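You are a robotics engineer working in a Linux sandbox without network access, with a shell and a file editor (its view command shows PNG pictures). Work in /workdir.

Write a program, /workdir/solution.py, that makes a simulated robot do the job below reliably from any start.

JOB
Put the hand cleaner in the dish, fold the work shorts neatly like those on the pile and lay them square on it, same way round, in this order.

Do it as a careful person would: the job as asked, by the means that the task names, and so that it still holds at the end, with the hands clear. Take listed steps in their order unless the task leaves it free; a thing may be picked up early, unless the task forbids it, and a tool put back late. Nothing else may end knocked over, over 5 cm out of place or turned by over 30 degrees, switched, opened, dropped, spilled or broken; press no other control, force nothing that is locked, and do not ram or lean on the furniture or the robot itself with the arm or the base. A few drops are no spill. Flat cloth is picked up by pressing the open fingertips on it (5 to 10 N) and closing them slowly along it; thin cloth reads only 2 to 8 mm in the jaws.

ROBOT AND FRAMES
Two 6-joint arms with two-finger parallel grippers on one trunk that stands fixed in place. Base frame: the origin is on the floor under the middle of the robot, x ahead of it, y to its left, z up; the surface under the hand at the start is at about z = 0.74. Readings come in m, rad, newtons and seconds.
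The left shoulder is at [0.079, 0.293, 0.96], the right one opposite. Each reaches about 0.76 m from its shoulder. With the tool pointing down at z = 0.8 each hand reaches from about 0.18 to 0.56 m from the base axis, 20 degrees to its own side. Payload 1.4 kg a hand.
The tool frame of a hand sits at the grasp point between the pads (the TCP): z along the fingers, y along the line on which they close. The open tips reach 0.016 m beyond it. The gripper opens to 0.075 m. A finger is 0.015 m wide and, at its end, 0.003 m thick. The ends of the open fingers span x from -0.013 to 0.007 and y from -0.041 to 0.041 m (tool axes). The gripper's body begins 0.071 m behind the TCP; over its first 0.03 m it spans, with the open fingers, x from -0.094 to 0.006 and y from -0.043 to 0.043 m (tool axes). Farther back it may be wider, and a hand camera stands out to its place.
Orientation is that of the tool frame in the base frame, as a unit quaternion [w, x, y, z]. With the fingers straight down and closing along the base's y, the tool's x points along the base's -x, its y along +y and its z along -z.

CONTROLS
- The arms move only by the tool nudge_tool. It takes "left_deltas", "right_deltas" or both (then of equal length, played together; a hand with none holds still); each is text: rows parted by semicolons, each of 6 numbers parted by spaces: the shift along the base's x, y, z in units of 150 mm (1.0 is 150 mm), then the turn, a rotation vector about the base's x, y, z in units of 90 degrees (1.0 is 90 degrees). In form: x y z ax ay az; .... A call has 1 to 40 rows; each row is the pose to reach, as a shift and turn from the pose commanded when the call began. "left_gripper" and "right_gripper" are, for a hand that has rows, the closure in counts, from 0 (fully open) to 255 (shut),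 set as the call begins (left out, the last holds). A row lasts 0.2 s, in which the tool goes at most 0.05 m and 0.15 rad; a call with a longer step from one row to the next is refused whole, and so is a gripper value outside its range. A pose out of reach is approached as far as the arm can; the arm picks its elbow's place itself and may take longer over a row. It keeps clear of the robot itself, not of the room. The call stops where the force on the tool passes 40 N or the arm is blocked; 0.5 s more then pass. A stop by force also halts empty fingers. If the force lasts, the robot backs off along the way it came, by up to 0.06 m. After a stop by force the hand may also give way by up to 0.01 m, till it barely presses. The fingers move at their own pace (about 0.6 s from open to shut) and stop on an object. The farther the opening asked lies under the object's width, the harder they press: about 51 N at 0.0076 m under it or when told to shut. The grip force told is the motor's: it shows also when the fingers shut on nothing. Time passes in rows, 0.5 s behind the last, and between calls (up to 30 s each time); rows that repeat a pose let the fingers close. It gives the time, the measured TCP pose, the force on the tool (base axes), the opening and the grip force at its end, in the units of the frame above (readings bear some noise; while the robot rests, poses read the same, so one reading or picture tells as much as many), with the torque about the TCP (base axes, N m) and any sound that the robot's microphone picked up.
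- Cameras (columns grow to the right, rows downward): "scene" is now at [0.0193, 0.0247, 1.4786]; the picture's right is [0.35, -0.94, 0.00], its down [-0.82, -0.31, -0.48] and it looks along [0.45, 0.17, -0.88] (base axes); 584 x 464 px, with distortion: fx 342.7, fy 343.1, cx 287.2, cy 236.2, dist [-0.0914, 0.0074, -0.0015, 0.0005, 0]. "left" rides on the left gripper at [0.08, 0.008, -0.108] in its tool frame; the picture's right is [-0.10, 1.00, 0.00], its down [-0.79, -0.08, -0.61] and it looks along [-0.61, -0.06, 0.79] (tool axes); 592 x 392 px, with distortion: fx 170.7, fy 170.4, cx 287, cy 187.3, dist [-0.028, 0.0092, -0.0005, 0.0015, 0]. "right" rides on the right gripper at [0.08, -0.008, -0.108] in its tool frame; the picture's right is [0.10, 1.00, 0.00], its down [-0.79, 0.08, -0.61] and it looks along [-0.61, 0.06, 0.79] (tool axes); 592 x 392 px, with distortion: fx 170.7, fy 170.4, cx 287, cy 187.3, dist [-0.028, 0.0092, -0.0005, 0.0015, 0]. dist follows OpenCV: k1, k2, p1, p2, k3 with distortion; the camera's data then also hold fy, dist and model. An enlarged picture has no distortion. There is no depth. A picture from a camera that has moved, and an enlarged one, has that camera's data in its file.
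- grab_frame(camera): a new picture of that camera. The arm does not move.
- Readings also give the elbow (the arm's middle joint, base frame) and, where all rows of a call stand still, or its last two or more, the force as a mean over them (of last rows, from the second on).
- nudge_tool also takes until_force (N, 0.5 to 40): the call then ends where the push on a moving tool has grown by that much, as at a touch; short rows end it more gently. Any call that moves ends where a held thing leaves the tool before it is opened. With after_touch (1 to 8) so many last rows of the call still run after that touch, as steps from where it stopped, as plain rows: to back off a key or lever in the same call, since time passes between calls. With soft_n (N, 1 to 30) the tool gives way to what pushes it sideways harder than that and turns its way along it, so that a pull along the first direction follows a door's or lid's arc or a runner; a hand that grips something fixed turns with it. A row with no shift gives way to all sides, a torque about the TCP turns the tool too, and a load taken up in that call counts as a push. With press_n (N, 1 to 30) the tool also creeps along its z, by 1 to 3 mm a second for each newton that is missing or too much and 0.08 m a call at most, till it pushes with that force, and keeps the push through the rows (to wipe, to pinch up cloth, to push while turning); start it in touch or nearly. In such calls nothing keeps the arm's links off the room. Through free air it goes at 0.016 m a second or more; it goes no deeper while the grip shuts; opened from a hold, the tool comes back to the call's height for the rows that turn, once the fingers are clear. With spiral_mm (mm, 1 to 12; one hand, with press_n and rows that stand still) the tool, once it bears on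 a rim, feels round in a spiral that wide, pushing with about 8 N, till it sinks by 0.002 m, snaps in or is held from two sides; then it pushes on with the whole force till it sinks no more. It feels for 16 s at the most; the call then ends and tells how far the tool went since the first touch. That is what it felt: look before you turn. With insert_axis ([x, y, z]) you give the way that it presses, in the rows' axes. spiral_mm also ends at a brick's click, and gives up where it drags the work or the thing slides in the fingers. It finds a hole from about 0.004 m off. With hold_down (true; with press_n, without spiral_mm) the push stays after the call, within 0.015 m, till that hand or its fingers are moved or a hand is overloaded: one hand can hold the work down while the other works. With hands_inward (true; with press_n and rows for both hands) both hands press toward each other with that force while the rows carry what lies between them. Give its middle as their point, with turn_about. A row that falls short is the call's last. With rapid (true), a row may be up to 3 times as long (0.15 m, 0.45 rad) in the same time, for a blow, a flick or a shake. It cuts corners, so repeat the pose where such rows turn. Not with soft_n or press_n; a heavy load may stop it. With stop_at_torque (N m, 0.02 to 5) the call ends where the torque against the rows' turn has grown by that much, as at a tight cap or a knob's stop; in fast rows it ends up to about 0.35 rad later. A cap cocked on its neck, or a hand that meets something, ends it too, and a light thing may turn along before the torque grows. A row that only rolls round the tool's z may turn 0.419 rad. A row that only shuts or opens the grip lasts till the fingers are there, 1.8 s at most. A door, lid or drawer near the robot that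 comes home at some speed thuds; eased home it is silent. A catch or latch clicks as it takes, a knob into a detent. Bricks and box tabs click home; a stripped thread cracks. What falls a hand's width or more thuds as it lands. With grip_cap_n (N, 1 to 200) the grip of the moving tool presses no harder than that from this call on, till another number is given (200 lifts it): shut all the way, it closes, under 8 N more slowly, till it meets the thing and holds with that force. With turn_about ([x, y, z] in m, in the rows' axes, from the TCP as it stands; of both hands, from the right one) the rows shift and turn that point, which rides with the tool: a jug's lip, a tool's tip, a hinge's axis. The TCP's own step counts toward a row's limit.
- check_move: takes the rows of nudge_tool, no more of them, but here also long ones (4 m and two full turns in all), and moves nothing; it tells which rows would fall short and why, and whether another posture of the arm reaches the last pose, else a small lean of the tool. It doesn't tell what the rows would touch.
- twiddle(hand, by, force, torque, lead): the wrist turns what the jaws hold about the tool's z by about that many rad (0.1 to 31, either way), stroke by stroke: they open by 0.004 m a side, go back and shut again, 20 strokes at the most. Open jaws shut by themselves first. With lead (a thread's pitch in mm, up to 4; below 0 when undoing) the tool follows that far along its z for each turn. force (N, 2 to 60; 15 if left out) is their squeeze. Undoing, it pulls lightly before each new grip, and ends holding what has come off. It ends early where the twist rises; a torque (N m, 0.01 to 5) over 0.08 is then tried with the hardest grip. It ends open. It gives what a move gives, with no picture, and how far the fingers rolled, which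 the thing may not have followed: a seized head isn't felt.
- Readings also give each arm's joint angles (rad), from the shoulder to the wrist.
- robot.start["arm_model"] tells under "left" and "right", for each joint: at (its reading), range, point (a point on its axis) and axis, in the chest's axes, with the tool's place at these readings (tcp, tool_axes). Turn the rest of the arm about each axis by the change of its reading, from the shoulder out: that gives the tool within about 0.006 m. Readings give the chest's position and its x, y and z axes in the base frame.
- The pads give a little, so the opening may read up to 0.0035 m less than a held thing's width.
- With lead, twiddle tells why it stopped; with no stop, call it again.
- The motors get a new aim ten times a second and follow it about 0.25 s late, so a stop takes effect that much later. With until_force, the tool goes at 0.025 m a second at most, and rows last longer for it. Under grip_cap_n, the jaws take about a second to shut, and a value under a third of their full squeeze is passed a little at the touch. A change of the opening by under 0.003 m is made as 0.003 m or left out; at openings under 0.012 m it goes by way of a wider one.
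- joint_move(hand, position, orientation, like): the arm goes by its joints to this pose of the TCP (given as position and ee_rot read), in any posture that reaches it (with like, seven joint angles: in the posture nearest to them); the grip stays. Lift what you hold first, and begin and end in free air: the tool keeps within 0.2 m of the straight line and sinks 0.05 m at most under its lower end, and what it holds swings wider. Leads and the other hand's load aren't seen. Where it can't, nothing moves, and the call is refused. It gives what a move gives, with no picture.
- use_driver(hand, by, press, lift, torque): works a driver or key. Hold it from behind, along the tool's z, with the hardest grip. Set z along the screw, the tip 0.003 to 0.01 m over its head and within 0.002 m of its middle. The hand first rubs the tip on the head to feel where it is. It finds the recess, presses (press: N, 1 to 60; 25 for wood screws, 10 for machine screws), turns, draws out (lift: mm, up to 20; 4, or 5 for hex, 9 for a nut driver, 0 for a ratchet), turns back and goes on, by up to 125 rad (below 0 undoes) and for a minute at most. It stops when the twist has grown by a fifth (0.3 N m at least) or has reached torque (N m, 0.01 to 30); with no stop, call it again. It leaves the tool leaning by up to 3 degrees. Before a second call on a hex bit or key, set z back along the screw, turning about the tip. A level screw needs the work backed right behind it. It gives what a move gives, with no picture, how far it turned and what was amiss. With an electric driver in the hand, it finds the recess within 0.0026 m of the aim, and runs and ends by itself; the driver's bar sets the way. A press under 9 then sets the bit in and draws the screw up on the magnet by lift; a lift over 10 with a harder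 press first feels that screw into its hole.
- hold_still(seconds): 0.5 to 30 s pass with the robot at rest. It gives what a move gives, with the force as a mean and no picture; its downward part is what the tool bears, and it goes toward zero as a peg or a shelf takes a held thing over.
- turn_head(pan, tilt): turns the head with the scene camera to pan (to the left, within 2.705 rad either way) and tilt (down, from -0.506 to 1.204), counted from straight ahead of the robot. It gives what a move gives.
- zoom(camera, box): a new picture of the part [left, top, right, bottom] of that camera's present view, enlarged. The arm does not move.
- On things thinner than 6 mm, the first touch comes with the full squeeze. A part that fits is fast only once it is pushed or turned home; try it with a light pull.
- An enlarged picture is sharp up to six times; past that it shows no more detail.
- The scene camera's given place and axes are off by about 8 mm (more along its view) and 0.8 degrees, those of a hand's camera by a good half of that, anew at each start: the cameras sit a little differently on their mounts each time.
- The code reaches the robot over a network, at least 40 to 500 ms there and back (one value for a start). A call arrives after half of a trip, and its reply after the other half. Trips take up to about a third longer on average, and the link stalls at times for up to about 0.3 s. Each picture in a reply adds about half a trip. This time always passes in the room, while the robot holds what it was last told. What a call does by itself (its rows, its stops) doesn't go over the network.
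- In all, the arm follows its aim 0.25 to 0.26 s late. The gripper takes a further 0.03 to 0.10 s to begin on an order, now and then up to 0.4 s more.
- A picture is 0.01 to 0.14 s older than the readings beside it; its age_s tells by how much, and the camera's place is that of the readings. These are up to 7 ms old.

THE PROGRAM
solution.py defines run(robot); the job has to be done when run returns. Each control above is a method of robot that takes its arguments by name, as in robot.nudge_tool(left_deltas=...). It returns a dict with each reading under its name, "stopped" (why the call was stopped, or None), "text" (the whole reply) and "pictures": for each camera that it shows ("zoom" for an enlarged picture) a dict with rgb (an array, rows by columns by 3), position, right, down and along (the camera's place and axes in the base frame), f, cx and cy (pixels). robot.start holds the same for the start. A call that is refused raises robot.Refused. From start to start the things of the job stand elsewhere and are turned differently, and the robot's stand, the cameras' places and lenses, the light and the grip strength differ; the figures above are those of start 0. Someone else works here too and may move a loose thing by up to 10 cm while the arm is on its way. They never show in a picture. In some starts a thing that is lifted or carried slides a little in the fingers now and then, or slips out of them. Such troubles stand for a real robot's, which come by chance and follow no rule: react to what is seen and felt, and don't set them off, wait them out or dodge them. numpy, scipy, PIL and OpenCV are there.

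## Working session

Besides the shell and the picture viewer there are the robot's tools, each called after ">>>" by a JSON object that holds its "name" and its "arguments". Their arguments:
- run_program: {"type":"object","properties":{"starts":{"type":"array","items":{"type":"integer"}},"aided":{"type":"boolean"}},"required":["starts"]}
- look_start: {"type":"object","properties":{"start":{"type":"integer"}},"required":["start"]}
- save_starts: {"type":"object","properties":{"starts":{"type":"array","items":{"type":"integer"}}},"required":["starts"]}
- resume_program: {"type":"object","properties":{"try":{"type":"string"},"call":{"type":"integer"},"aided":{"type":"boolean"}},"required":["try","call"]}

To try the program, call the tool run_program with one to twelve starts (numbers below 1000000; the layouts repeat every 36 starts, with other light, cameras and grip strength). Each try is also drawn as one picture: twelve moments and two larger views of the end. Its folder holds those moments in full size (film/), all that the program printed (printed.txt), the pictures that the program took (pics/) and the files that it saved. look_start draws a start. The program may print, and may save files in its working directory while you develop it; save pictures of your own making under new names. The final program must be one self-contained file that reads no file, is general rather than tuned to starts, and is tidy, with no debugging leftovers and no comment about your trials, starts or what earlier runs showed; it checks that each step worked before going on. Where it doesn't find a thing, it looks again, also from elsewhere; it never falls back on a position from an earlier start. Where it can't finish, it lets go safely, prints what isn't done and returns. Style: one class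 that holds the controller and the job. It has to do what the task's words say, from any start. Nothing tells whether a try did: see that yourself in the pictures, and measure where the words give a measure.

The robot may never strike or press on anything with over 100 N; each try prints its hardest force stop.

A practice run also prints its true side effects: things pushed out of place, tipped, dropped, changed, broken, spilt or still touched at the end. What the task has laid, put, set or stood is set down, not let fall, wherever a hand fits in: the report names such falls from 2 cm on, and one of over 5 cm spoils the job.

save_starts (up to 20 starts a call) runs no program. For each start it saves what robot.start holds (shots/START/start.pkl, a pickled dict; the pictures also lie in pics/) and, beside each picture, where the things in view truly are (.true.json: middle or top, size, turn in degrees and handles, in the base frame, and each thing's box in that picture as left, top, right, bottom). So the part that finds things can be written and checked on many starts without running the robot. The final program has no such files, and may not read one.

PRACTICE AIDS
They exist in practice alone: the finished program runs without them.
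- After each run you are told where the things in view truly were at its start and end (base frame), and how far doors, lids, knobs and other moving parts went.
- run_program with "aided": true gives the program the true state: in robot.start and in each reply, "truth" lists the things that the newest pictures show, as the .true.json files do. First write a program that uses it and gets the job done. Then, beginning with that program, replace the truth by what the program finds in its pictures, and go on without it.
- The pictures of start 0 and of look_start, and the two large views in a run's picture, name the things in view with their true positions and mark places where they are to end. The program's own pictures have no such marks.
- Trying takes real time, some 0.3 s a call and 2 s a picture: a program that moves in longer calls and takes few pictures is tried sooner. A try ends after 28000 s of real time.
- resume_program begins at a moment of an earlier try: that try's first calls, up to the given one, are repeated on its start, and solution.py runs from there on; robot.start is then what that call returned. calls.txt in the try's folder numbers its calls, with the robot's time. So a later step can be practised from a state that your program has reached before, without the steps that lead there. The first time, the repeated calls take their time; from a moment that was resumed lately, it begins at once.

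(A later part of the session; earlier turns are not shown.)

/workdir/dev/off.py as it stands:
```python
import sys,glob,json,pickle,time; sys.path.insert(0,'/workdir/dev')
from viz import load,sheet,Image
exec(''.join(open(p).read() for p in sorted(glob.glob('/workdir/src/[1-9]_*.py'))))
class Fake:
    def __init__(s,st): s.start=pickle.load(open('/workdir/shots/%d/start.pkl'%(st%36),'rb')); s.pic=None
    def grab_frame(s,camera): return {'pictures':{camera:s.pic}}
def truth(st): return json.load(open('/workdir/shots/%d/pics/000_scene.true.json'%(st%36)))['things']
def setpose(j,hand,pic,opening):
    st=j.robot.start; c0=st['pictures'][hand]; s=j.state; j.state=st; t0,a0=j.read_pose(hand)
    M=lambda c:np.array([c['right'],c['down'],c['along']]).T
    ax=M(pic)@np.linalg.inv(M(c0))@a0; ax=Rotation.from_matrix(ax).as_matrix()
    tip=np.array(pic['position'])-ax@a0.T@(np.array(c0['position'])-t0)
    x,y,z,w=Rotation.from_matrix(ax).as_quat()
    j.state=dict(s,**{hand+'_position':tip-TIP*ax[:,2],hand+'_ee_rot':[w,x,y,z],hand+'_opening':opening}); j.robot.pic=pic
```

```bash
cd /workdir; cat src/2_vision.py
```

```text
    # ------------------------------------------------------------------ vision

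    def prepare(self, picture):
        """A picture with its blueness (tint, 0 on what is grey) and brightness."""
        view = {key: np.array(value) if isinstance(value, list) else value for key, value in picture.items()}
        smooth = cv2.GaussianBlur(view["rgb"].astype(np.float32), (0, 0), 0.6)
        tint, light = np.log((smooth[..., 2] + 10) / (smooth[..., 0] + 10)), smooth.mean(2)
        grey = tint[(light > min(100, np.percentile(light, 70))) & (tint < 0.06)]
        view.update(tint=tint - (np.median(grey) if grey.size else 0), light=light)
        return view

    @staticmethod
    def moved(view, turn, shift, about):
        axes = {key: turn @ view[key] for key in ("right", "down", "along")}
        return dict(view, position=about + shift + turn @ (view["position"] - about), **axes)

    @staticmethod
    def lens(view):
        return np.array([[view["f"], 0, view["cx"]], [0, view["fy"], view["cy"]], [0, 0, 1]]), view["dist"]

    @staticmethod
    def project(view, points):
        offset = points - view["position"]
        depth = np.maximum(offset @ view["along"], 1e-3)
        x, y = (np.clip(offset @ view[axis] / depth, -2.4, 2.4) for axis in ("right", "down"))
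        k1, k2, p1, p2, k3 = view["dist"]
        r = x * x + y * y
        gain = 1 + r * (k1 + r * (k2 + r * k3))
        return np.stack([view["cx"] + view["f"] * (x * gain + 2 * p1 * x * y + p2 * (r + 2 * x * x)),
                         view["cy"] + view["fy"] * (y * gain + 2 * p2 * x * y + p1 * (r + 2 * y * y))], -1)

    def rays(self, view, pixels):
        flat = cv2.undistortPoints(np.array(pixels, float).reshape(-1, 1, 2), *self.lens(view))[:, 0]
        return flat[:, :1] * view["right"] + flat[:, 1:] * view["down"] + view["along"]

    @staticmethod
    def land(origin, rays, z):
        return origin + rays * (z - origin[2]) / np.minimum(rays[:, 2:], -1e-3)

    def top_view(self, view, image, z):
        pixels = self.project(view, np.dstack([GRID, np.full(GRID.shape[:2], z)])).astype(np.float32)
        return cv2.remap(image.astype(np.float32), pixels[..., 0], pixels[..., 1], cv2.INTER_LINEAR)

    @staticmethod
    def lookup(field, points):
        cells = np.moveaxis((points[..., :2] - GRID[0, 0]) / CELL, -1, 0)
        return ndimage.map_coordinates(field, cells, order=1, mode="nearest")

    @staticmethod
    def distances(mask):
        """The distance from a mask's rim, negative within it."""
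        outside, inside = ndimage.distance_transform_edt(~mask), ndimage.distance_transform_edt(mask)
        return CELL * np.where(mask, 0.5 - inside, outside - 0.5)

    @staticmethod
    def off_polygon(polygon, points):
        """The distance from a clockwise polygon, negative within it."""
        sides, offsets = np.roll(polygon, -1, 0) - polygon, points[:, None] - polygon
        share = np.clip((offsets * sides).sum(-1) / (sides * sides).sum(-1), 0, 1)
        gaps = np.linalg.norm(offsets - share[..., None] * sides, axis=-1)
        side, each = gaps.argmin(1), np.arange(len(points))
        cross = sides[side, 0] * offsets[each, side, 1] - sides[side, 1] * offsets[each, side, 0]
        return gaps[each, side] * np.sign(cross)

    @staticmethod
    def blobs(mask, least):
        """The connected parts of a mask, largest first."""
        labels, _ = ndimage.label(mask)
        sizes = np.bincount(labels.ravel())
        return [labels == k for k in np.argsort(-sizes) if k and sizes[k] >= least]

    @staticmethod
    def blue(view):
        return ndimage.binary_opening((view["tint"] > 0.18) & (view["light"] > 30), iterations=2)

    def cloth_edges(self, view):
        """Rays to where blue cloth ends against the bright table."""
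        level = view["tint"] - 0.17
        bright = ndimage.maximum_filter(np.where(level < -0.08, view["light"], 0), 5)
        wanted = ndimage.binary_dilation(self.blue(view), iterations=2) & (bright > 0.55 * np.percentile(bright, 95))
        pixels = []
        for down, right in ((0, 1), (1, 0)):
            here, there = level[:-1, :-1], np.roll(level, (-down, -right), (0, 1))[:-1, :-1]
            row, column = np.nonzero((here * there < 0) & wanted[:-1, :-1])
            share = here[row, column] / (here - there)[row, column]
            pixels.append(np.c_[column + share * right, row + share * down])
        pixels = np.concatenate(pixels)
        return self.rays(view, pixels) if len(pixels) else np.zeros((0, 3))

    def look(self):
        """A new, corrected picture of the scene camera."""
        view = self.prepare(self.robot.grab_frame(camera="scene")["pictures"]["scene"])
        self.scene = self.moved(view, self.turn(self.head_error[:3]), self.head_error[3:], view["position"])
        return self.scene

    def find_flat_shorts(self):
        """Fit the shorts' outline; its known shape also shows the error of the scene camera's tilt and height."""
        view = self.scene
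        parts = self.blobs(self.top_view(view, self.blue(view), CLOTH_TOP) > 0.5, 0.15 / CELL ** 2)
        if not parts:
            return False
        rays = self.cloth_edges(view)
        rays = rays[self.lookup(self.distances(parts[0]), self.land(view["position"], rays, CLOTH_TOP)) < 0.01][::3]

        def misses(x):
            points = self.land(view["position"] + x[3:6], rays @ self.turn(x[:3]).T, CLOTH_TOP)
            return self.off_polygon(OUTLINE, self.local(x[6:9], points)) - x[9]

        centre = GRID[parts[0]].mean(0)
        x = min((np.r_[np.zeros(6), centre - 0.22 * self.along(yaw)[:2], yaw, 0] for yaw in range(-180, 180, 10)),
                key=lambda guess: np.minimum(np.abs(misses(guess)), 0.05).sum())
        for noise in (0.02, 0.002):
            x = optimize.least_squares(
                lambda x: np.r_[np.arcsinh(misses(x) / noise), x[:3] / 0.014, x[3:6] / 0.009, x[9] / 0.0005],
                x, x_scale=[0.01] * 8 + [1, 0.001]).x
        if np.percentile(np.abs(misses(x)), 70) > 0.003:
            return False
        self.shorts = x[6:9]
        self.head_error += x[:6]
        self.scene = self.moved(view, self.turn(x[:3]), x[3:6], view["position"])
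        return True

    def find_pile(self):
        """The frame of the pile's top garment: its near left corner, and the way to its waistband."""
        cloth = self.blue(self.scene) | (self.scene["tint"] < -0.5)
        low, high = (self.top_view(self.scene, cloth, z) > 0.5 for z in (CLOTH_TOP, PILE_TOP))
        flat = self.local(self.shorts, GRID)
        flat = (flat[..., 0] > -0.02) & (np.abs(flat[..., 1]) < self.half_width(flat[..., 0]) + 0.008)
        parts = [part for part in self.blobs(low & high & ~flat, 0.04 / CELL ** 2) if part.sum() < 0.11 / CELL ** 2]
        if not parts:
            return False
        footprint = ndimage.binary_fill_holes(parts[0])
        columns = np.nonzero(footprint.any(0))[0]
        columns = columns[int(0.5 * len(columns)):int(0.9 * len(columns))]
        far = GRID[len(GRID) - 1 - footprint[::-1, columns].argmax(0), columns]
        yaw = -np.degrees(np.arctan(np.polyfit(far[:, 1], far[:, 0], 1)[0]))
        frame = np.r_[far.mean(0), yaw]
        u, v = self.local(frame, GRID[footprint]).T
        self.pile = np.r_[self.spot(frame, -FOLDED_LENGTH + 0.004, v[np.abs(u + 0.1) < 0.05].max(), 0)[:2], yaw]
        self.pile_mask = footprint
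        return True

    @staticmethod
    def half_width(u):
        return np.interp(u, HALF[4:-2, 0], HALF[4:-2, 1])

    def line_image(self, view):
        """The sharp edges of grey things, each as the cosine and sine of twice its direction; shadows drop out."""
        down, right = np.gradient(view["light"] / np.percentile(view["light"], 90))
        steep = np.hypot(down, right)
        sharp = np.clip((steep - ndimage.grey_opening(steep, 5)) / 0.02, 0, 1)
        sharp[ndimage.binary_dilation(self.blue(view) | self.orange(view), iterations=3)] = 0
        twice = 2 * np.arctan2(right, -down)
        return np.dstack([sharp * np.cos(twice), sharp * np.sin(twice)]).astype(np.float32)

    def find_dish(self, view, near, radius, doubt):
        """The middle of the dish's floor: where its model, tried all about a place, lies best on the edges seen.

        The camera's height may be off by doubt, and its tilt by five times as many radians.
        """
        outward = np.array([[1, 0], [0, 1], [-1, 0], [0, -1]])
        square = outward[:, None] + np.linspace(-0.8, 0.8, 7)[:, None] * outward[:, None, ::-1]
        model = np.array([np.dstack([square * (DISH_HALF - inset), np.full((4, 7), z - DISH_FLOOR)])
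                          for inset, z in ((0.001, DISH_RIM), (0.001, TABLE), (0.007, DISH_FLOOR + 0.002))])

        def scores(x, lines):
            axes = (Rotation.from_rotvec(x[:, 3:] * [1, 1, 0]) * Rotation.from_rotvec(x[:, 3:] * [0, 0, 1])).as_matrix()
            pixels = self.project(view, x[:, None, :3] + model.reshape(-1, 3) @ axes.transpose(0, 2, 1))
            seen = cv2.remap(lines, pixels.astype(np.float32), None, cv2.INTER_LINEAR).reshape(-1, 3, 4, 7, 2).mean(3)
            way = (pixels[:, 6::7] - pixels[:, ::7]).reshape(-1, 3, 4, 2)
            twice = 2 * np.arctan2(way[..., 1], way[..., 0])
            rim, foot, floor = np.moveaxis(seen[..., 0] * np.cos(twice) + seen[..., 1] * np.sin(twice), 1, 0)
            facing = ((view["position"] - x[:, :3])[:, None] @ axes[..., :2] @ outward.T)[:, 0] > 0.05
            sides = np.sqrt(np.maximum(rim + np.where(facing, foot, floor), 0) / 2 + 0.01)
            edge_on = np.maximum(np.cos(twice[:, 0] - np.roll(twice[:, 0], 1, 1)).mean(1) - 0.4, 0)
            unlikely = (((x[:, 2:5] - [DISH_FLOOR, 0, 0]) / doubt / [1, 5, 5]) ** 2).sum(1)
            return sides.mean(1) - edge_on - 0.01 * unlikely

        random, lines = np.random.default_rng(0), self.line_image(view)
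        x = np.r_[near[:2], DISH_FLOOR, 0, 0, 0] + random.uniform(-1, 1, (30000, 6)) * [
            radius, radius, doubt, 5 * doubt, 5 * doubt, np.pi]
        pixel = np.linalg.norm(near - view["position"]) / view["f"]
        for step in np.geomspace(0.007, 0.0007, 14):
            x = x[np.argsort(-scores(x, cv2.GaussianBlur(lines, (0, 0), 0.5 + 0.6 * step / pixel)))[:200]]
            noise = step * np.array([1, 1, 50 * doubt, 400 * doubt, 400 * doubt, 20])
            x = np.r_[x, np.repeat(x, 12, 0) + noise * random.normal(size=(2400, 6))]
        self.dish_report = x[0], scores(x[:1], lines)[0], model
        return x[0] if scores(x[:1], lines)[0] > 0.63 else None

    @staticmethod
    def orange(view):
        return ndimage.binary_opening(view["tint"] < -0.55)

    def find_jar(self, view, z, slack):
        """The foot of the hand cleaner, from its orange outline; its height is z, give or take slack."""
        parts = [part for part in self.blobs(self.orange(view), 60)[:4] if np.percentile(view["tint"][part], 25) < -1]
        if not parts:
            return None
        pixels = np.argwhere(parts[0])[:, ::-1]
        model = np.r_[JAR_RADIUS * RING, (JAR_RADIUS + 0.001) * RING + JAR_HEIGHT * UP]
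        ray = self.rays(view, pixels.mean(0))[0]
        guess = view["position"] + ray * view["f"] * 0.055 / np.sqrt(len(pixels)) - JAR_HEIGHT / 2 * UP
        extents = (pixels @ RING[:, :2].T).max(0) + 0.3
        return optimize.least_squares(
            lambda foot: np.r_[np.arcsinh((self.project(view, foot + model) @ RING[:, :2].T).max(0) - extents),
                               3 * (foot[2] - z) / slack], guess, x_scale=0.01).x

    def fit_mount(self, hand, view):
        """Learn the error of a hand camera's place from where it shows the open fingertips."""
        tip, axes = self.read_pose(hand)
        ends = np.array([tip + axes @ [0.007, side * (self.opening(hand) / 2 + 0.0025), 0] for side in (-1, 1)])
        dark = (np.abs(view["tint"] + 0.1) < 0.3) & (view["light"] < 0.55 * np.percentile(view["light"], 92))
        seen = []
        for u, v in self.project(view, ends).round().astype(int):
            window = ndimage.binary_opening(dark[v - 20:v + 31, u - 20:u + 21], np.ones((2, 2)))
            fingers = [part for part in self.blobs(window, 30) if part[-1].any() and not part[0].any()]
            if not fingers:
                return
            row, column = np.nonzero(fingers[0])
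            seen.append([column[row <= row.min() + 2].mean() + u - 20, row.min() + v - 20.5])
        fit = optimize.least_squares(lambda x: np.r_[(self.project(view, ends - axes @ x) - seen).ravel(), x / 0.005],
                                     np.zeros(3), x_scale=0.01)
        if fit.cost < 8:
            self.mount[hand] = fit.x

    def peer(self, hand):
        """A new picture of a hand's camera, placed where that hand is believed to be."""
        view = self.prepare(self.robot.grab_frame(camera=hand)["pictures"][hand])
        if self.mount[hand] is None and self.opening(hand) > 0.07:
            self.fit_mount(hand, view)
        tip, axes = self.read_pose(hand)
        if self.mount[hand] is not None:
            view["position"] = view["position"] + axes @ self.mount[hand]
        return self.moved(view, axes @ self.skew[hand] @ axes.T, self.shift[hand], tip)

    def map_cloth(self, thickness):
        """Note the outlines of the pile and of the shorts, as thick as given, for the hands to find their way by."""
        blue = self.blue(self.scene)
        levels = (CLOTH_TOP, CLOTH_TOP + thickness)
        shorts = np.all([self.top_view(self.scene, blue, z) > 0.5 for z in levels], 0)
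        shorts &= ~ndimage.binary_dilation(self.pile_mask, iterations=8)
        self.shorts_mask = (self.blobs(shorts, 1) or [shorts])[0]
        self.landmarks = [(self.distances(self.shorts_mask), levels),
                          (self.distances(self.pile_mask), (CLOTH_TOP, PILE_TOP - 0.004))]
        light = self.top_view(self.scene, np.where(blue, 255, self.scene["light"]), CLOTH_TOP)
        self.hidden = ndimage.binary_dilation((light < 0.5 * np.percentile(light[light < 250], 90))
                                              & (GRID[..., 0] < 0.24), iterations=8).astype(float)

    def locate(self, hand, view=None):
        """Find where a hand truly is, by laying the cloth's edges in its picture on those of the scene camera."""
        view = view or self.peer(hand)
        tip, axes = self.pose(hand)
        lever, rays = view["position"] - tip, self.cloth_edges(view)
        points = self.land(view["position"], rays, CLOTH_TOP)
        ranges = np.linalg.norm(points - view["position"], axis=1)
        keep = np.nonzero((ranges < 0.55) & (self.lookup(self.hidden, points) < 0.5))[0]
        if len(keep) < 60:
            return False
        keep = keep[::1 + len(keep) // 300]
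        rays, noise = rays[keep], 0.001 + 0.005 * ranges[keep] ** 2 / (view["position"][2] - TABLE)

        def misses(x):
            turn = self.turn(x[:3])
            origin, turned = tip + x[3:] + turn @ lever, rays @ turn.T
            return np.min([self.lookup(field, self.land(origin, turned, z))
                           for field, levels in self.landmarks for z in levels], 0) / noise

        def cost(x, blur):
            lost = misses(x) / blur
            return np.r_[0.3 * np.sign(lost) * np.sqrt(np.log1p(lost ** 2)), x[:3] / 0.06, x[3:5] / 0.015,
                         (x[5] + self.shift[hand][2]) / 0.004]

        fits = []
        for roll, pitch in ((0, 0), (0.07, 0), (-0.07, 0), (0, 0.07), (0, -0.07)):
            x = np.r_[roll, pitch, np.zeros(4)]
            for blur in (8, 3, 1):
                x = optimize.least_squares(cost, x, args=(blur,), x_scale=[0.05] * 3 + [0.01] * 3, max_nfev=25).x
            fits.append((np.mean(np.abs(misses(x)) < 2), x))
            if fits[-1][0] > 0.92:
                break
        share, x = min(fits, key=lambda fit: np.sum(cost(fit[1], 1) ** 2))
        self.fit_report = (x, share, len(rays))
        if share < 0.7:
            return False
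        self.shift[hand] = self.shift[hand] + x[3:]
        self.skew[hand] = self.read_pose(hand)[1].T @ self.turn(x[:3]) @ axes
        return True
```

```bash
cd /workdir; cat src/3_cloth.py src/4_jar.py
```

```text
    # ------------------------------------------------------------------- cloth

    def survey(self):
        """Find the flat shorts and the pile, turning the head further where they don't show whole."""
        self.park()
        for pan, tilt in ((0.08, 1.1), (0.28, 1.1), (-0.12, 1.1), (0.1, 0.9)):
            self.state = self.robot.turn_head(pan=pan, tilt=tilt)
            self.head_error = np.zeros(6)
            self.look()
            if self.find_flat_shorts() and self.find_pile():
                self.map_cloth(0)
                return True
        return False

    def find_halved_shorts(self):
        """Fit the lower half anew. Gives the line (slope, v at the hem) of the crease, which should be v = 0."""
        self.look()
        self.map_cloth(0.012)
        if self.shorts_mask.sum() < 0.08 / CELL ** 2:
            return None
        points = self.land(self.scene["position"], self.cloth_edges(self.scene), CLOTH_TOP)
        points = points[self.lookup(self.landmarks[0][0], points) < 0.008]
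        points = points[self.local(self.shorts, points)[:, 1] < -0.14]
        frame = self.shorts
        for noise in (0.02, 0.002):
            frame = optimize.least_squares(
                lambda x: np.arcsinh(self.off_polygon(OUTLINE, self.local(x, points)) / noise), frame,
                x_scale=[0.01, 0.01, 1], loss="cauchy").x
        self.shorts = frame
        u = np.arange(0.23, 0.44, 0.02)
        left = self.sides(frame, self.shorts_mask, u)[0]
        return np.polyfit(u, left + FOLD_ROLL, 1) if np.isfinite(left).all() else None

    def sides(self, frame, mask, u):
        """The v of a mask's left and right rim at each u of a frame, and nan where it has none."""
        v = np.arange(0.4, -0.45, -CELL)
        inside = self.lookup(mask.astype(float), np.array([self.spot(frame, each, v[:, None], 0) for each in u])) > 0.5
        rims = np.array([v[inside.argmax(1)], v[::-1][inside[:, ::-1].argmax(1)]])
        return np.where(inside.any(1), rims, np.nan)

    @staticmethod
    def above(goals, height):
        return {hand: (tip + height * UP, axes) for hand, (tip, axes) in goals.items()}

    def approach(self, goals):
        """Bring the open hands from their parking places to above these poses."""
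        paths = {}
        for hand, (tip, axes) in goals.items():
            side = 1 if hand == "left" else -1
            paths[hand] = [(tip + [0.03, 0.02 * side, 0.13], axes), (tip + 0.06 * UP, axes)]
            if self.pose(hand)[0][2] > 1.1:
                paths[hand].insert(0, (np.array([0.38, 0.32 * side, 1.0]), self.attitude(0, 25)))
        self.move(paths, opening=WIDE)

    def gauge(self, goals):
        """The errors of the hands' readings at these poses, as their cameras show them over the flat shorts."""
        self.approach(goals)
        for hand in goals:
            self.locate(hand)
        self.rise(goals, 0.06)
        return {hand: (self.shift[hand], self.skew[hand]) for hand in goals}

    def recall(self, errors):
        for hand, (shift, skew) in errors.items():
            self.shift[hand], self.skew[hand] = shift, skew

    def pinch(self, goals, opening, force):
        """Press the open fingertips on the cloth and close them along it. Gives the openings."""
        press = dict(press_n=force, insert_axis=[0, 0, -1])
        self.move(self.above(goals, 0.016), 0.12, opening)
        self.settle(self.above(goals, 0.014))
        self.note("hover", goals)
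        self.grips = {hand: self.local(self.shorts, self.pose(hand)[0]) for hand in goals}
        self.move(self.above(goals, -0.0012 * force), 0.04)
        self.stay(goals, 3, **press)
        self.stay(goals, 2, 0.0, grip_cap_n=200, **press)
        if min(self.state[hand + "_grip_force"] for hand in goals) < 25:
            self.stay(goals, 2, 0.0, grip_cap_n=45)
        self.rise(goals, 0.03, 0.1)
        self.note("pinch", goals)
        return [self.opening(hand) for hand in goals]

    def let_go(self, hands, aside=np.zeros(3)):
        """Open the fingers a little and draw them up out of the cloth."""
        self.stay(hands, 2, 0.03)
        self.move({hand: (self.pose(hand)[0] + 0.07 * UP + aside, self.pose(hand)[1]) for hand in hands}, 0.15)

    def flip_half(self, opening=0.038, margin=0.007, force=8, u=0.05, back=0.02, extra=0.005):
        """Peel the left half over by its hem corner, low and in a bow towards the waist, so that this rolls along."""
        yaw = self.shorts[2]
        middle = self.half_width(u) - margin - opening / 2
        end = middle - opening / 2 + extra

        def carry(u, v, z, lean):
            place = self.spot(self.shorts, u, v, z)
            return place, self.attitude(yaw, np.interp(place[0], [0.2, 0.28], [-28, 0]), lean)

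        over = self.gauge({"left": carry(0.1, -end, CLOTH_TOP + 0.01, 30)})
        self.recall({"right": (self.shift["left"], self.skew["right"])})
        self.across = self.gauge(self.fold_grips())
        self.park(["right"])
        grip = {"left": (self.spot(self.shorts, u, middle, CLOTH_TOP), self.attitude(yaw))}
        for _ in range(4):
            self.approach(grip)
            self.locate("left")
            if self.pinch(grip, opening, force)[0] > HOLDS:
                break
        else:
            return False
        bow = [carry(u + 0.1 * np.sin(angle), middle * np.cos(angle), TABLE + 0.017 + 0.075 * np.sin(angle),
                     min(30, 38 * angle)) for angle in np.radians([30, 45, 60, 90, 120, 140])]
        self.move({"left": bow}, 0.15)
        self.recall(over)
        last = carry(u - back, -end, TABLE + 0.028, 30)
        self.move({"left": [carry(u + 0.015, -end, TABLE + 0.04, 30), last]}, 0.1)
        self.settle({"left": last}, 0.005)
        self.note("laid", ["left"])
        self.snap("flip")
        held = self.opening("left") > HOLDS
        self.let_go(["left"], np.array([0.02, -0.02, 0]))
        self.park()
        return held

    def fold_grips(self):
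        """The poses in which the hands pinch the halved shorts where they are to be folded across."""
        return {hand: (self.spot(self.shorts, FOLD_AT, v, CLOTH_TOP + 0.006), self.attitude(self.shorts[2] - 90, pitch))
                for hand, v, pitch in (("left", -0.04, 8), ("right", -0.26, 0))}

    def take_up(self, opening=WIDE, force=12):
        self.recall(self.across)
        self.approach(self.fold_grips())
        self.snap("across")
        return self.pinch(self.fold_grips(), opening, force)

    def span(self, frame, z, lean, pitches):
        """Poses for both hands that hold the fold taut along a frame's v axis, the shorts' centre line at its origin."""
        return {hand: (self.spot(frame, 0, self.grips[hand][1] + stretch, z), self.attitude(frame[2] - 90, pitch, lean))
                for hand, stretch, pitch in zip(HANDS, (0.002, -0.002), pitches)}

    def shifted(self, frame, u, v=0.0, turn=0.0):
        return np.r_[self.spot(frame, u, v, 0)[:2], frame[2] + turn]

    def find_waistband(self):
        """The (u, v) of the left corner of the waistband where it shows beyond the pile, or None."""
        view = self.look()
        u, v = self.local(self.pile, GRID[self.top_view(view, self.blue(view), PILE_TOP + 0.023) > 0.5]).T
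        beyond = (u > FOLDED_LENGTH - 0.014) & (u < 0.38) & (v > -0.26) & (v < 0.1)
        return np.percentile([u[beyond], v[beyond]], 99, axis=1) if beyond.sum() > 40 else None

    def lay(self, rim, far=0.28):
        start = self.shifted(self.shorts, np.mean([grip[0] for grip in self.grips.values()]))
        target = self.shifted(self.pile, 0, -0.012 - rim)
        reach = self.bearing("left", self.spot(target, 0.05, self.grips["left"][1], 0))[1]
        pitch = np.interp(reach, [0.46, 0.62], [8, 35])
        for z, lean in ((0.88, 10), (1.05, 45)):
            self.move(self.span(start, z, lean, (8, 0)), 0.15)
        for share in (0.5, 1):
            frame = start + share * (self.shifted(target, 0.18) - start)
            self.move(self.span(frame, 1.05, 45 + 15 * share, (8 + share * (pitch - 8), 0)), 0.15)
        for u, z, lean in ((far, 1.05, 70), (far - 0.005, 1.015, 70), (0.21, 0.95, 55), (0.14, 0.878, 35), (0.09, 0.825, 15)):
            goal = self.span(self.shifted(target, u), z, lean, (pitch, np.interp(z, [0.8, 0.95], [12, 0])))
            self.move(goal, 0.1)
            if z == 1.05:
                self.settle(goal, 0.005)
        frame = self.shifted(target, 0.058)
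        for attempt in range(5):
            x = min(self.spot(frame, 0, self.grips[hand][1], 0)[0] for hand in HANDS)
            goal = self.span(frame, PILE_TOP + 0.018, np.interp(x, [0.2, 0.235, 0.32], [-22, 0, 20]), (pitch, 12))
            self.move(goal, 0.06)
            self.settle(goal, 0.004)
            corner = self.find_waistband()
            near = self.local(self.pile, self.spot(frame, 0, rim, 0))
            print("   waistband", corner, "near", near, self.local(self.pile, np.array([self.pose(h)[0] for h in HANDS])).ravel())
            self.snap(attempt)
            if corner is None or corner[0] < FOLDED_LENGTH + 0.004 or attempt == 4:
                break
            pull = min(corner[0] - FOLDED_LENGTH + 0.002, 0.025)
            skew = corner[1] - near[1]
            turn = np.clip(-0.5 * skew / 0.25, -pull / 0.3, pull / 0.3) if attempt == 0 else 0
            aside = -0.005 - (corner[1] + near[1]) / 2 - turn * 0.125
            frame = self.shifted(frame, -pull - 0.1 * turn, np.clip(aside, -0.8 * pull, 0.8 * pull), np.degrees(turn))

    # ------------------------------------------------------------ hand cleaner

    def jar_and_dish(self):
        """The hand cleaner's foot and the dish's floor in the last scene picture, each None if it doesn't show."""
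        foot = self.find_jar(self.scene, PILE_TOP, 1e-4)
        if foot is not None and self.lookup(self.distances(self.pile_mask), foot[None])[0] > -0.005:
            foot = self.find_jar(self.scene, DISH_FLOOR, 1e-4)
        dish = self.find_dish(self.scene, self.spot(self.pile, 0.38, -0.03, DISH_FLOOR), 0.27, 0.001)
        return foot, None if dish is None else dish[:3]

    def take_jar(self, foot, pitch):
        """Grip the hand cleaner from above and behind, led by the hand's camera, and lift it off."""
        gap = 0.06
        self.move({"right": (np.array([0.38, -0.31, 1.02]), self.attitude(0, 30))}, opening=WIDE)
        for _ in range(8):
            bearing, distance = self.bearing("right", foot)
            axes = self.attitude(bearing - np.interp(distance, [0.24, 0.38], [55, 0]), pitch)
            goal = {"right": (foot + (JAR_GRIP + 0.8 * gap) * UP + (TIP - 0.003 - gap) * axes[:, 2], axes)}
            self.move(goal, 0.2 if gap > 0.05 else 0.08)
            self.settle(goal, 0.003 + 0.1 * gap)
            expected, foot = foot, self.find_jar(self.peer("right"), foot[2], 0.03)
            if foot is None:
                return False
            if np.linalg.norm(foot - expected) > 0.014 + 0.4 * gap:
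                gap = 0.06
                self.rise(["right"], 0.04)
            elif gap:
                gap = 0.035 if gap > 0.05 else 0
            else:
                self.stay(["right"], 3, 0.0)
                self.rise(["right"], 0.025, 0.08)
                return self.holds_jar()
        return False

    def holds_jar(self):
        return 0.04 < self.opening("right") < 0.062

    def carry_jar(self, goal, axes, held, speed):
        """Take the hand cleaner's foot to a place in short legs, which keep the arm's sag small."""
        tip, start = self.pose("right")
        for pose in self.subdivide({"right": [(tip, start), (goal - axes @ held, axes)]}, 0.13, 1)["right"]:
            self.move({"right": pose}, speed)
            if not self.holds_jar():
                return False
        self.settle({"right": pose}, 0.004)
        return self.holds_jar()

    def jar_in_hand(self, view):
        """The held hand cleaner's foot from the fingertips, in tool axes."""
        tip, axes = self.pose("right")
        foot = self.find_jar(view, tip[2] - 0.025, 0.05)
        return axes.T @ (-0.025 * UP if foot is None else foot - tip)

    def stand_jar(self, dish, pitch):
        """Carry the hand cleaner low to the dish, aim anew by the hand's camera and set it on the dish's floor."""
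        held = self.jar_in_hand(self.peer("right"))
        for _ in range(4):
            bearing, distance = self.bearing("right", dish)
            axes = self.attitude(bearing, pitch)
            short = np.interp(distance, [0.68, 0.71], [0, 0.006]) * self.along(bearing)
            if not self.carry_jar(dish - short + 0.055 * UP, axes, held, 0.12):
                return False
            view, tip = self.peer("right"), self.pose("right")[0]
            held, seen = self.jar_in_hand(view), self.find_dish(view, dish, 0.11, 0.012)
            if seen is None:
                return False
            expected, dish = dish, tip + self.turn(-seen[3:] * [1, 1, 0]) @ (seen[:3] - tip)
            if np.linalg.norm(dish - expected) > 0.035:
                continue
            if not self.carry_jar(dish - short + 0.028 * UP, axes, held, 0.06):
                return False
            for _ in range(2):
                self.move({"right": (dish - short - 0.005 * UP - axes @ held, axes)}, 0.04)
                tip, reached = self.pose("right")
                height = (tip + reached @ held - dish)[2]
                if height < 0.001:
                    break
            if height < 0.011:
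                return True
            self.rise(["right"], 0.03)
        return False

    def put_jar_in_dish(self):
        for _ in range(5):
            foot, dish = self.jar_and_dish()
            if foot is None or dish is None:
                return False
            if np.linalg.norm(foot - dish) < 0.016:
                return True
            pitch = np.interp(self.bearing("right", dish)[1], [0.52, 0.6, 0.66, 0.71], [25, 35, 48, 58])
            if self.take_jar(foot, min(pitch, 50)):
                self.stand_jar(dish, pitch)
            self.stay(["right"], 3, 0.07)
            tip, axes = self.pose("right")
            self.move({"right": (tip + 0.05 * UP - 0.05 * axes[:, 2], axes)}, 0.1)
            self.park()
            if not self.survey():
                return False
        return False
```

```bash
cd /workdir; cat dev/build.sh dev/expbase.py dev/e6.py dev/e7.py
```

```text
#!/bin/bash
cd /workdir; cat src/[1-8]_*.py dev/expbase.py dev/$1.py > solution.py; python -m py_compile solution.py && echo built


import pickle as _pk, json as _js, os as _os
def _I(a): return ' '.join('%d'%v for v in np.round(np.ravel(a)*1000))
class Dev(Job):
    def __init__(s, robot, load=None):
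        if load:
            s.__dict__.update(_pk.load(open(load,'rb'))); s.robot=robot; s.state=robot.start
        else:
            Job.__init__(s, robot); s.truths()
    def truths(s):
        T=s.robot.start.get('truth',[]); c=[t for t in T if 'own_corners' in t]
        def far(i):
            U=_js.load(open('/workdir/shots/%d/pics/000_scene.true.json'%i))['things']; D={t['name']:t for t in U if 'centre' in t and not t['name'].startswith('folded')}
            p=_pk.load(open('/workdir/shots/%d/start.pkl'%i,'rb'))
            return sum(np.abs(np.array(t['centre'])-D[t['name']]['centre']).sum() for t in T if t['name'] in D and 'centre' in t)+0.1*np.abs(np.array(p['left_position'])-s.robot.start['left_position']).sum()+0.1*np.abs(np.array(p['right_position'])-s.robot.start['right_position']).sum()
        s.layout=min(range(36),key=far); U=_js.load(open('/workdir/shots/%d/pics/000_scene.true.json'%s.layout))['things']
        C=np.array([t for t in U if 'own_corners' in t][0]['own_corners'])[:,:2]; h=(C[0]+C[1])/2; w=(C[2]+C[3])/2; s.tf=np.r_[h,np.degrees(np.arctan2(*(w-h)[::-1]))]
        pl=max([t for t in U if t['name'].startswith('folded')],key=lambda t:t['centre'][2]); f=np.r_[pl['centre'][:2],pl['yaw']+90]; s.pf=np.r_[s.spot(f,-0.139,0.158,0)[:2],f[2]]
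    def save(s,name):
        _pk.dump({k:v for k,v in s.__dict__.items() if k not in ('robot','state')},open(name+'.pkl','wb'))
        print(' saved',name,s.robot.n)
    def send(s,*a,**k):
        Job.send(s,*a,**k)
        for l in s.state['text'].split('\n'):
            if not l.startswith(('time_s','left_','right_','chest','head pan','left joints','right joints','hardest press','stops so far')): print(' !',s.robot.n,l[:120])
    def note(s,tag,hands=HANDS):
        print(' %s '%tag+' | '.join('%s z%d op%.1f'%(_I(s.local(s.pile if tag[0]=='u' else s.shorts,s.pose(h)[0])),s.pose(h)[0][2]*1000,s.opening(h)*1000) for h in hands),end=';')
    def locate(s,hand,view=None):
        s.fit_report=None; ok=Job.locate(s,hand,view)
        if s.fit_report: print(' loc',hand[0],'%.2f'%s.fit_report[1],_I(s.shift[hand]),end=';' if ok else ' FAILED;')
        else: print(' loc',hand,'no edges')
        return ok
    def corners(s,r):
        c=[t for t in r.get('truth',[]) if 'own_corners' in t]
        return (np.array(c[0]['own_corners']+[c[0]['neck']]),c[0]) if c else (None,None)
    def halved(s):
        """truth of the top half in the lower half's frame, and that frame against the one seen"""
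        P,t=s.corners(s.zoom())
        if P is None: return
        way=P[2,:2]-P[1,:2]; yaw=np.degrees(np.arctan2(way[1],way[0])-np.arctan2(0.120,0.485)); f=np.r_[s.spot(np.r_[P[1,:2],yaw],0,0.317,0)[:2],yaw]
        L=s.local(f,P); print('\n HALF hem',_I(L[0]-L[1]),'waist',_I(L[3]-L[2]),'top',t['top_z'],'slid',_I(s.local(s.tf,f)),'%.1f'%(yaw-s.tf[2]),'seen yaw err %.1f'%(s.shorts[2]-yaw),end=';')
    def zoom(s,frame=None,u=0.24,v=-0.15,r=0.34):
        c=s.spot(s.shorts if frame is None else frame,u,v,0.75); p=s.project(s.scene,c+r*np.array([[0.8,1,0],[0.8,-1,0],[-0.8,1,0],[-0.8,-1,0]]))
        lo,hi=np.maximum(p.min(0),0),np.minimum(p.max(0),[583,463])
        return s.robot.zoom(camera='scene',box=[int(lo[0]),int(lo[1]),int(hi[0]),int(hi[1])])
    def result(s):
        P,t=s.corners(s.zoom(s.pile,0.15,-0.16,0.28))
        if P is not None:
            L=s.local(s.pf,P); print(' RESULT hems',_I(L[0]),'/',_I(L[1]),'waists',_I(L[3]),'/',_I(L[2]),'neck',_I(L[4]),'top',t['top_z'])
    def snap(s,u): pass
    def variant(s,tag):
        for k in range(999):
            try: _os.makedirs('/workdir/dev/count/%s/%d'%(tag,k)); return k
            except FileExistsError: pass
class Count:
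    def __init__(s,r,n=0): s.r=r; s.start=r.start; s.Refused=r.Refused; s.n=n
    def __getattr__(s,k):
        f=getattr(s.r,k)
        def g(**kw):
            s.n+=1; return f(**kw)
        return g
np.set_printoptions(precision=3,suppress=True)
class D(Dev):
    def snap(s,u):
        if u=='flip': s.peer('left'); s.look()
def run(robot):
    s=D(Count(robot)); s.survey()
    V=[(0.055,0.010,12),(0.075,0.010,12),(0.05,-0.01,10),(0.055,0.010,12),(0.075,0.010,12),(0.05,-0.01,10)][s.variant('a')%6]
    print('layout',s.layout,V,'jar',s.put_jar_in_dish(),end=''); s.save('jar')
    s.flip_half(*V); c=s.find_halved_shorts(); s.halved(); print(' crease',_I(np.polyval(c,[0.2,0.48])),end=''); s.save('half')
    s.take_up(); s.save('held'); s.lay(np.polyval(c,FOLD_AT)-FOLD_ROLL)
    s.stay(HANDS,2,0.03); s.rise(HANDS,0.08)
    s.move({'left':(np.array([0.38,0.1,0.95]),s.attitude(-50,20)),'right':(s.pose('right')[0]+[0.1,0.03,0.08],s.attitude(-45,10))}); s.park(); s.result()
class D(Dev):
    def log(s,tag):
        r=s.robot.grab_frame(camera='scene'); P,t=s.corners(r); s.look()
        m=s.top_view(s.scene,s.blue(s.scene),CLOTH_TOP+0.008)>0.5
        m=s.blobs(m&(s.local(s.shorts,GRID)[...,0]>0.36)&(np.abs(s.local(s.shorts,GRID)[...,1]+0.08)<0.2),1)[0]
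        far=np.percentile(s.local(s.shorts,GRID[m])[:,0],95); l,r=s.sides(s.shorts,m,far-np.array([0.02,0.03]))
        if P is None: print(' notruth'); return
        L=s.local(s.tf,P); print('\n',tag,'hand',_I(s.local(s.shorts,s.pose('left')[0])),'z%d'%(s.pose('left')[0][2]*1000),'hem',_I(L[0]-L[1]),'waist',_I(L[3]-L[2]),'low',_I(L[1]-[0,-0.317]),'/',_I(L[2]-[0.479,-0.196]),'seen',_I([far,l.mean(),r.mean(),(l-r).mean()]),end='')
    def flip(s,u,high,opening=0.048,margin=0.01,force=12,extra=0.01):
        yaw = s.shorts[2]; middle = s.half_width(u) - margin - opening / 2; end = middle - opening / 2 + extra
        def carry(u, v, z, lean):
            place = s.spot(s.shorts, u, v, z)
            return place, s.attitude(yaw, np.interp(place[0], [0.2, 0.28], [-28, 0]), lean)
        over = s.gauge({"left": carry(0.1, -end, CLOTH_TOP + 0.01, 30)})
        grip = {"left": (s.spot(s.shorts, u, middle, CLOTH_TOP), s.attitude(yaw))}
        s.approach(grip); s.locate("left"); s.pinch(grip, opening, force)
        bow = [carry(u + 0.1 * np.sin(a), middle * np.cos(a), TABLE + 0.017 + 0.075 * np.sin(a), min(30, 38 * a)) for a in np.radians([30, 45, 60, 90, 120])]
        bow.append(carry(u+0.064,middle*np.cos(np.radians(140)),TABLE+max(high,0.065),30))
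        s.move({"left": bow}, 0.15); s.recall(over); s.log('bow')
        drop=max(0,high-0.028)**2/0.5
        for du in (0.015,-0.005,-0.02,-0.035,-0.05):
            g={"left":carry(u+du,-end+drop,TABLE+high,30)}; s.move(g,0.1); s.settle(g,0.005); s.log('du%d'%(du*1000))
        g={"left":carry(u+du,-end,TABLE+0.028,30)}; s.move(g,0.1); s.let_go(["left"], np.array([0.02, -0.02, 0])); s.park(); s.log('end'); s.zoom()
    def probe(s):
        for hand,y in (('left',-0.16),('left',-0.25),('right',-0.40),('right',-0.48)):
            s.move({hand:[(np.array([0.38,0.3 if hand=='left' else -0.3,1.0]),s.attitude(0,25)),(np.array([0.27,y,0.9]),s.attitude(-90,20 if hand=='left' else 12))]})
            tip,ax=s.read_pose(hand); o=[]
            for pitch in ((15,30,45) if hand=='left' else (0,12,25)):
                for lean in (0,-15,-25,-35,-45):
                    rows=[(np.array([x,y,0.79]),s.attitude(-90,pitch,lean)) for x in np.arange(0.25,0.15,-0.005)]
                    d='; '.join(' '.join('%.5f'%v for v in np.r_[(t-tip-TIP*(a-ax)[:,2])/0.15,s.between(ax,a)/(np.pi/2)]) for t,a in rows)
                    r=s.robot.check_move(**{hand+'_deltas':d})['text']; m=re.search(r'row (\d+)',r)
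                    o.append('%d'%(255-5*int(m.group(1))+5) if m else '-')
                o.append('|')
            print(hand,y,' '.join(o))
            s.rise([hand],0.1); s.move({hand:(np.array([0.38,0.3 if hand=='left' else -0.3,1.0]),s.attitude(0,25))}); s.park()
        print(r[:300])
def run(robot):
    s=D(Count(robot)); s.survey(); k=s.variant('b')
    V=[(0.06,0.03),(0.06,0.06),(0.06,0.10),(0.08,0.06)][k%4]; print(V); s.flip(*V)
    if s.layout==3: s.probe()
```

```bash
cd /workdir; ls runs | tail -8; for d in runs/031*/ ; do ls $d; done; cat dev/e8.py; cat dev/res.py; for f in runs/031*/*/printed.txt; do echo $f; cut -c1-160 $f | grep -E "^ (bow|du|end)|^\(" ; done | head -70
```

```text
030_start25
030_start32
030_start5
031_start11
031_start16
031_start24
031_start3
032_start5
calls.txt
film
film.png
pics
printed.txt
solution.py
calls.txt
film
film.png
pics
printed.txt
solution.py
calls.txt
film
film.png
pics
printed.txt
solution.py
calls.txt
film
film.png
pics
printed.txt
solution.py
def run(robot):
    s=Dev(Count(robot),load='/workdir/runs/030_start5/held.pkl')
    print(s.read_pose('left'),s.state['left_joint angles'],s.state['left_elbow'])
    for d in ('0 0 0 0 0 0','0 0 0.1 0 0 0','0 0 0.3 0 0 0','0.1 0 0 0 0 0','0 0.1 0 0 0 0','0 -0.1 0 0 0 0','-0.05 0 0 0 0 0','0 0 0 0 0.09 0','0 0 0 0 -0.09 0','0 0 0 0.09 0 0','0 0 0 -0.09 0 0','0 0 0 0 0 0.09','0 0 0 0 0 -0.09'):
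        print(d,robot.check_move(left_deltas=d)['text'][:230].replace('\n',' '))
# top views of the last zoom of each try in the true pile frame: res.py prefix [index]
import sys,glob,os,pickle,re; sys.path.insert(0,'/workdir/dev')
from off import *
from viz import proj
from k5 import frames
def topview(d,path,z=0.785,res=0.001):
    st=int(re.search(r'start(\d+)',d).group(1)); j=Job(Fake(st)); S,P=frames(j,st)
    c=load(path[:-4]); pk=sorted(glob.glob(d+'/*.pkl'))
    if pk:
        e=pickle.load(open(pk[0],'rb'))['head_error']; c=j.moved(c,j.turn(e[:3]),e[3:],c['position'])
    U,V=np.meshgrid(np.arange(0.36,-0.06,-res),np.arange(0.06,-0.38,-res),indexing='ij')
    uv=proj(c,j.spot(P,U[...,None],V[...,None],z)).astype(np.float32)
    im=cv2.remap(c['rgb'],uv[...,0],uv[...,1],cv2.INTER_LINEAR); im=(255*(im/255.)**0.65).astype(np.uint8)
    q=lambda u,v:(int((0.06-v)/res),int((0.36-u)/res))
    cv2.rectangle(im,q(0,0),q(0.278,-0.317),(255,255,0),1)
    cv2.putText(im,d.split('/')[-1],(4,14),0,0.5,(255,0,0),1)
    return im
if __name__=='__main__':
    ds=[d for p in sys.argv[1].split(',') for d in sorted(glob.glob('/workdir/runs/%s*'%p),key=os.path.getmtime)]; sel=sys.argv[2] if len(sys.argv)>2 else '-1:'
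    ims=[topview(d,p) for d in ds for p in eval('sorted(glob.glob(d+"/pics/*zoom.png"))[%s]'%sel)]
    sheet(ims,'/workdir/pics/a.png',min(len(ims),int(sys.argv[3]) if len(sys.argv)>3 else 4),float(sys.argv[4]) if len(sys.argv)>4 else 1.0)
runs/031*/*/printed.txtcut: 'runs/031*/*/printed.txt': No such file or directory
```

```bash
cd /workdir; for f in runs/031*/printed.txt; do echo $f; cut -c1-170 $f | grep -E "^ (bow|du|end)|^\(" ; done | head -70; cat runs/031_start3/printed.txt | tail -8 | cut -c1-400; cat runs/032*/printed.txt | cut -c1-260
```

```text
runs/031_start11/printed.txt
(0.06, 0.03)
 bow hand 123 -210 z812 hem 63 121 waist 25 127 low 4 0 / -3 3 seen 489 55 -192 247
 du15 hand 74 -260 z772 hem 20 74 waist 4 41 low -2 -4 / -4 3 seen 473 13 -195 208
 du-5 hand 57 -263 z768 hem 9 76 waist -1 28 low -9 -6 / -10 -2 seen 465 3 -198 201
 du-20 hand 41 -264 z765 hem 7 81 waist -1 26 low -22 -7 / -21 -11 seen 457 -7 -208 201
 du-35 hand 27 -265 z767 hem 0 88 waist -10 6 low -25 -8 / -23 -14 seen 451 -21 -212 191
 du-50 hand 13 -268 z766 hem -6 95 waist -20 -19 low -27 -10 / -25 -15 seen 445 -34 -231 197
 end hand 135 112 z1192 hem -22 14 waist -21 -21 low -27 -11 / -25 -15 seen 445 -34 -234 200
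runs/031_start16/printed.txt
(0.06, 0.06)
 bow hand 111 -201 z810 hem 60 140 waist 24 135 low 3 0 / -2 2 seen 493 59 -122 181
 du15 hand 81 -271 z795 hem 41 89 waist 7 36 low -1 -4 / -3 2 seen 474 10 -195 205
 du-5 hand 55 -261 z799 hem 9 87 waist -4 12 low -1 -4 / -3 2 seen 471 -1 -195 194
 du-20 hand 40 -262 z801 hem -5 88 waist -17 -11 low -2 -5 / -3 2 seen 464 -13 -206 193
 du-35 hand 26 -260 z799 hem -18 92 waist -25 -28 low -2 -5 / -4 3 seen 463 -21 -223 202
 du-50 hand 11 -260 z801 hem -32 93 waist -36 -48 low -4 -6 / -6 2 seen 460 -30 -240 210
 end hand 103 76 z1196 hem -42 19 waist -36 -47 low -4 -7 / -6 2 seen 460 -30 -238 208
runs/031_start24/printed.txt
(0.08, 0.06)
 bow hand 138 -216 z814 hem 73 109 waist 23 102 low 5 2 / -5 6 seen 486 46 -192 238
 du15 hand 92 -258 z799 hem 28 80 waist -2 18 low 2 1 / -5 5 seen 471 2 -192 194
 du-5 hand 73 -258 z799 hem 12 93 waist -13 -5 low -1 1 / -5 5 seen 467 -11 -198 187
 du-20 hand 62 -261 z801 hem 7 96 waist -20 -21 low -2 1 / -5 5 seen 464 -19 -213 194
 du-35 hand 48 -265 z799 hem 3 102 waist -31 -47 low -5 1 / -6 5 seen 461 -30 -238 208
 du-50 hand 35 -267 z796 hem -1 108 waist -40 -68 low -7 0 / -7 4 seen 460 -41 -256 215
 end hand 118 115 z1200 hem -38 -16 waist -39 -70 low -6 0 / -7 4 seen 459 -41 -259 218
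runs/031_start3/printed.txt
(0.06, 0.1)
 bow hand 137 -212 z847 hem 95 143 waist 26 106 low 4 1 / -6 7 seen 492 51 -96 147
 du15 hand 75 -253 z839 hem 35 97 waist -9 0 low 1 1 / -5 6 seen 468 -3 -191 188
 du-5 hand 55 -255 z839 hem 16 96 waist -24 -29 low 0 0 / -5 6 seen 463 -16 -218 202
 du-20 hand 42 -254 z840 hem 4 97 waist -35 -46 low -1 0 / -6 6 seen 462 -23 -233 210
 du-35 hand 25 -255 z840 hem -12 95 waist -50 -66 low -3 0 / -6 6 seen 461 -34 -221 187
 du-50 hand 7 -251 z839 hem -28 95 waist -63 -83 low -8 1 / -10 6 seen 456 -45 -196 151
 end hand 179 102 z1197 hem -36 66 waist -62 -83 low -8 1 / -10 6 seen 456 -46 -196 150left -0.16 200 185 180 255 255 | 200 185 180 180 180 | 200 190 180 180 180 |
 du-50 hand 7 -251 z839 hem -28 95 waist -63 -83 low -8 1 / -10 6 seen 456 -45 -196 151
 end hand 179 102 z1197 hem -36 66 waist -62 -83 low -8 1 / -10 6 seen 456 -46 -196 150left -0.16 200 185 180 255 255 | 200 185 180 180 180 | 200 190 180 180 180 |
left -0.25 255 255 255 255 255 | 210 190 255 255 255 | 210 195 185 185 185 |
right -0.4 230 205 205 200 195 | 230 210 205 200 200 | 230 210 205 205 200 |
right -0.48 - - - - - | - - - - - | - - - - - |
 ! 114 the right forearm leant on something, up to 11 N
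 ! 114 stopped in row 3 (right hand): the arm was blocked; the commanded pose is now the measured one
every row is in reach
(array([ 0.206, -0.206,  0.787]), array([[ 0.013,  0.958, -0.287],
       [ 0.934, -0.114, -0.338],
       [-0.356, -0.264, -0.896]])) [1.183, 1.127, 0.0, 0.824, 0.969, 1.168, -0.408] [0.158, 0.061, 1.073]
0 0 0 0 0 0 every row is in reach
0 0 0.1 0 0 0 every row is in reach
0 0 0.3 0 0 0 left hand would fall short: row 1 (row 1: the arm would meet the robot's body; short by 0.027 m and 0.0 rad; no clear posture reaches the last pose from here)
0.1 0 0 0 0 0 every row is in reach
0 0.1 0 0 0 0 every row is in reach
0 -0.1 0 0 0 0 every row is in reach
-0.05 0 0 0 0 0 left hand would fall short: row 1 (row 1: the arm would meet the robot's body; short by 0.008 m and 0.0 rad; no clear posture reaches the last pose from here; it does with the tool turned by [-0.175, 0.192, 0.035] rad about the ba
0 0 0 0 0.09 0 every row is in reach
0 0 0 0 -0.09 0 left hand would fall short: row 1 (row 1: the arm would meet the robot's body; short by 0.0 m and 0.14 rad; no clear posture reaches the last pose from here; it does with the tool turned by [0.0, 0.262, -0.052] rad about the base 
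0 0 0 0.09 0 0 every row is in reach
0 0 0 -0.09 0 0 every row is in reach
0 0 0 0 0 0.09 left hand would fall short: row 1 (row 1: the arm would meet the robot's body; short by 0.0 m and 0.105 rad; no clear posture reaches the last pose from here; it does with the tool turned by [-0.035, 0.262, -0.052] rad about the b
0 0 0 0 0 -0.09 left hand would fall short: row 1 (row 1: the arm would meet the robot's body; short by 0.0 m and 0.14 rad; no clear posture reaches the last pose from here; it does with the tool turned by [-0.244, 0.052, 0.105] rad about the bas
```

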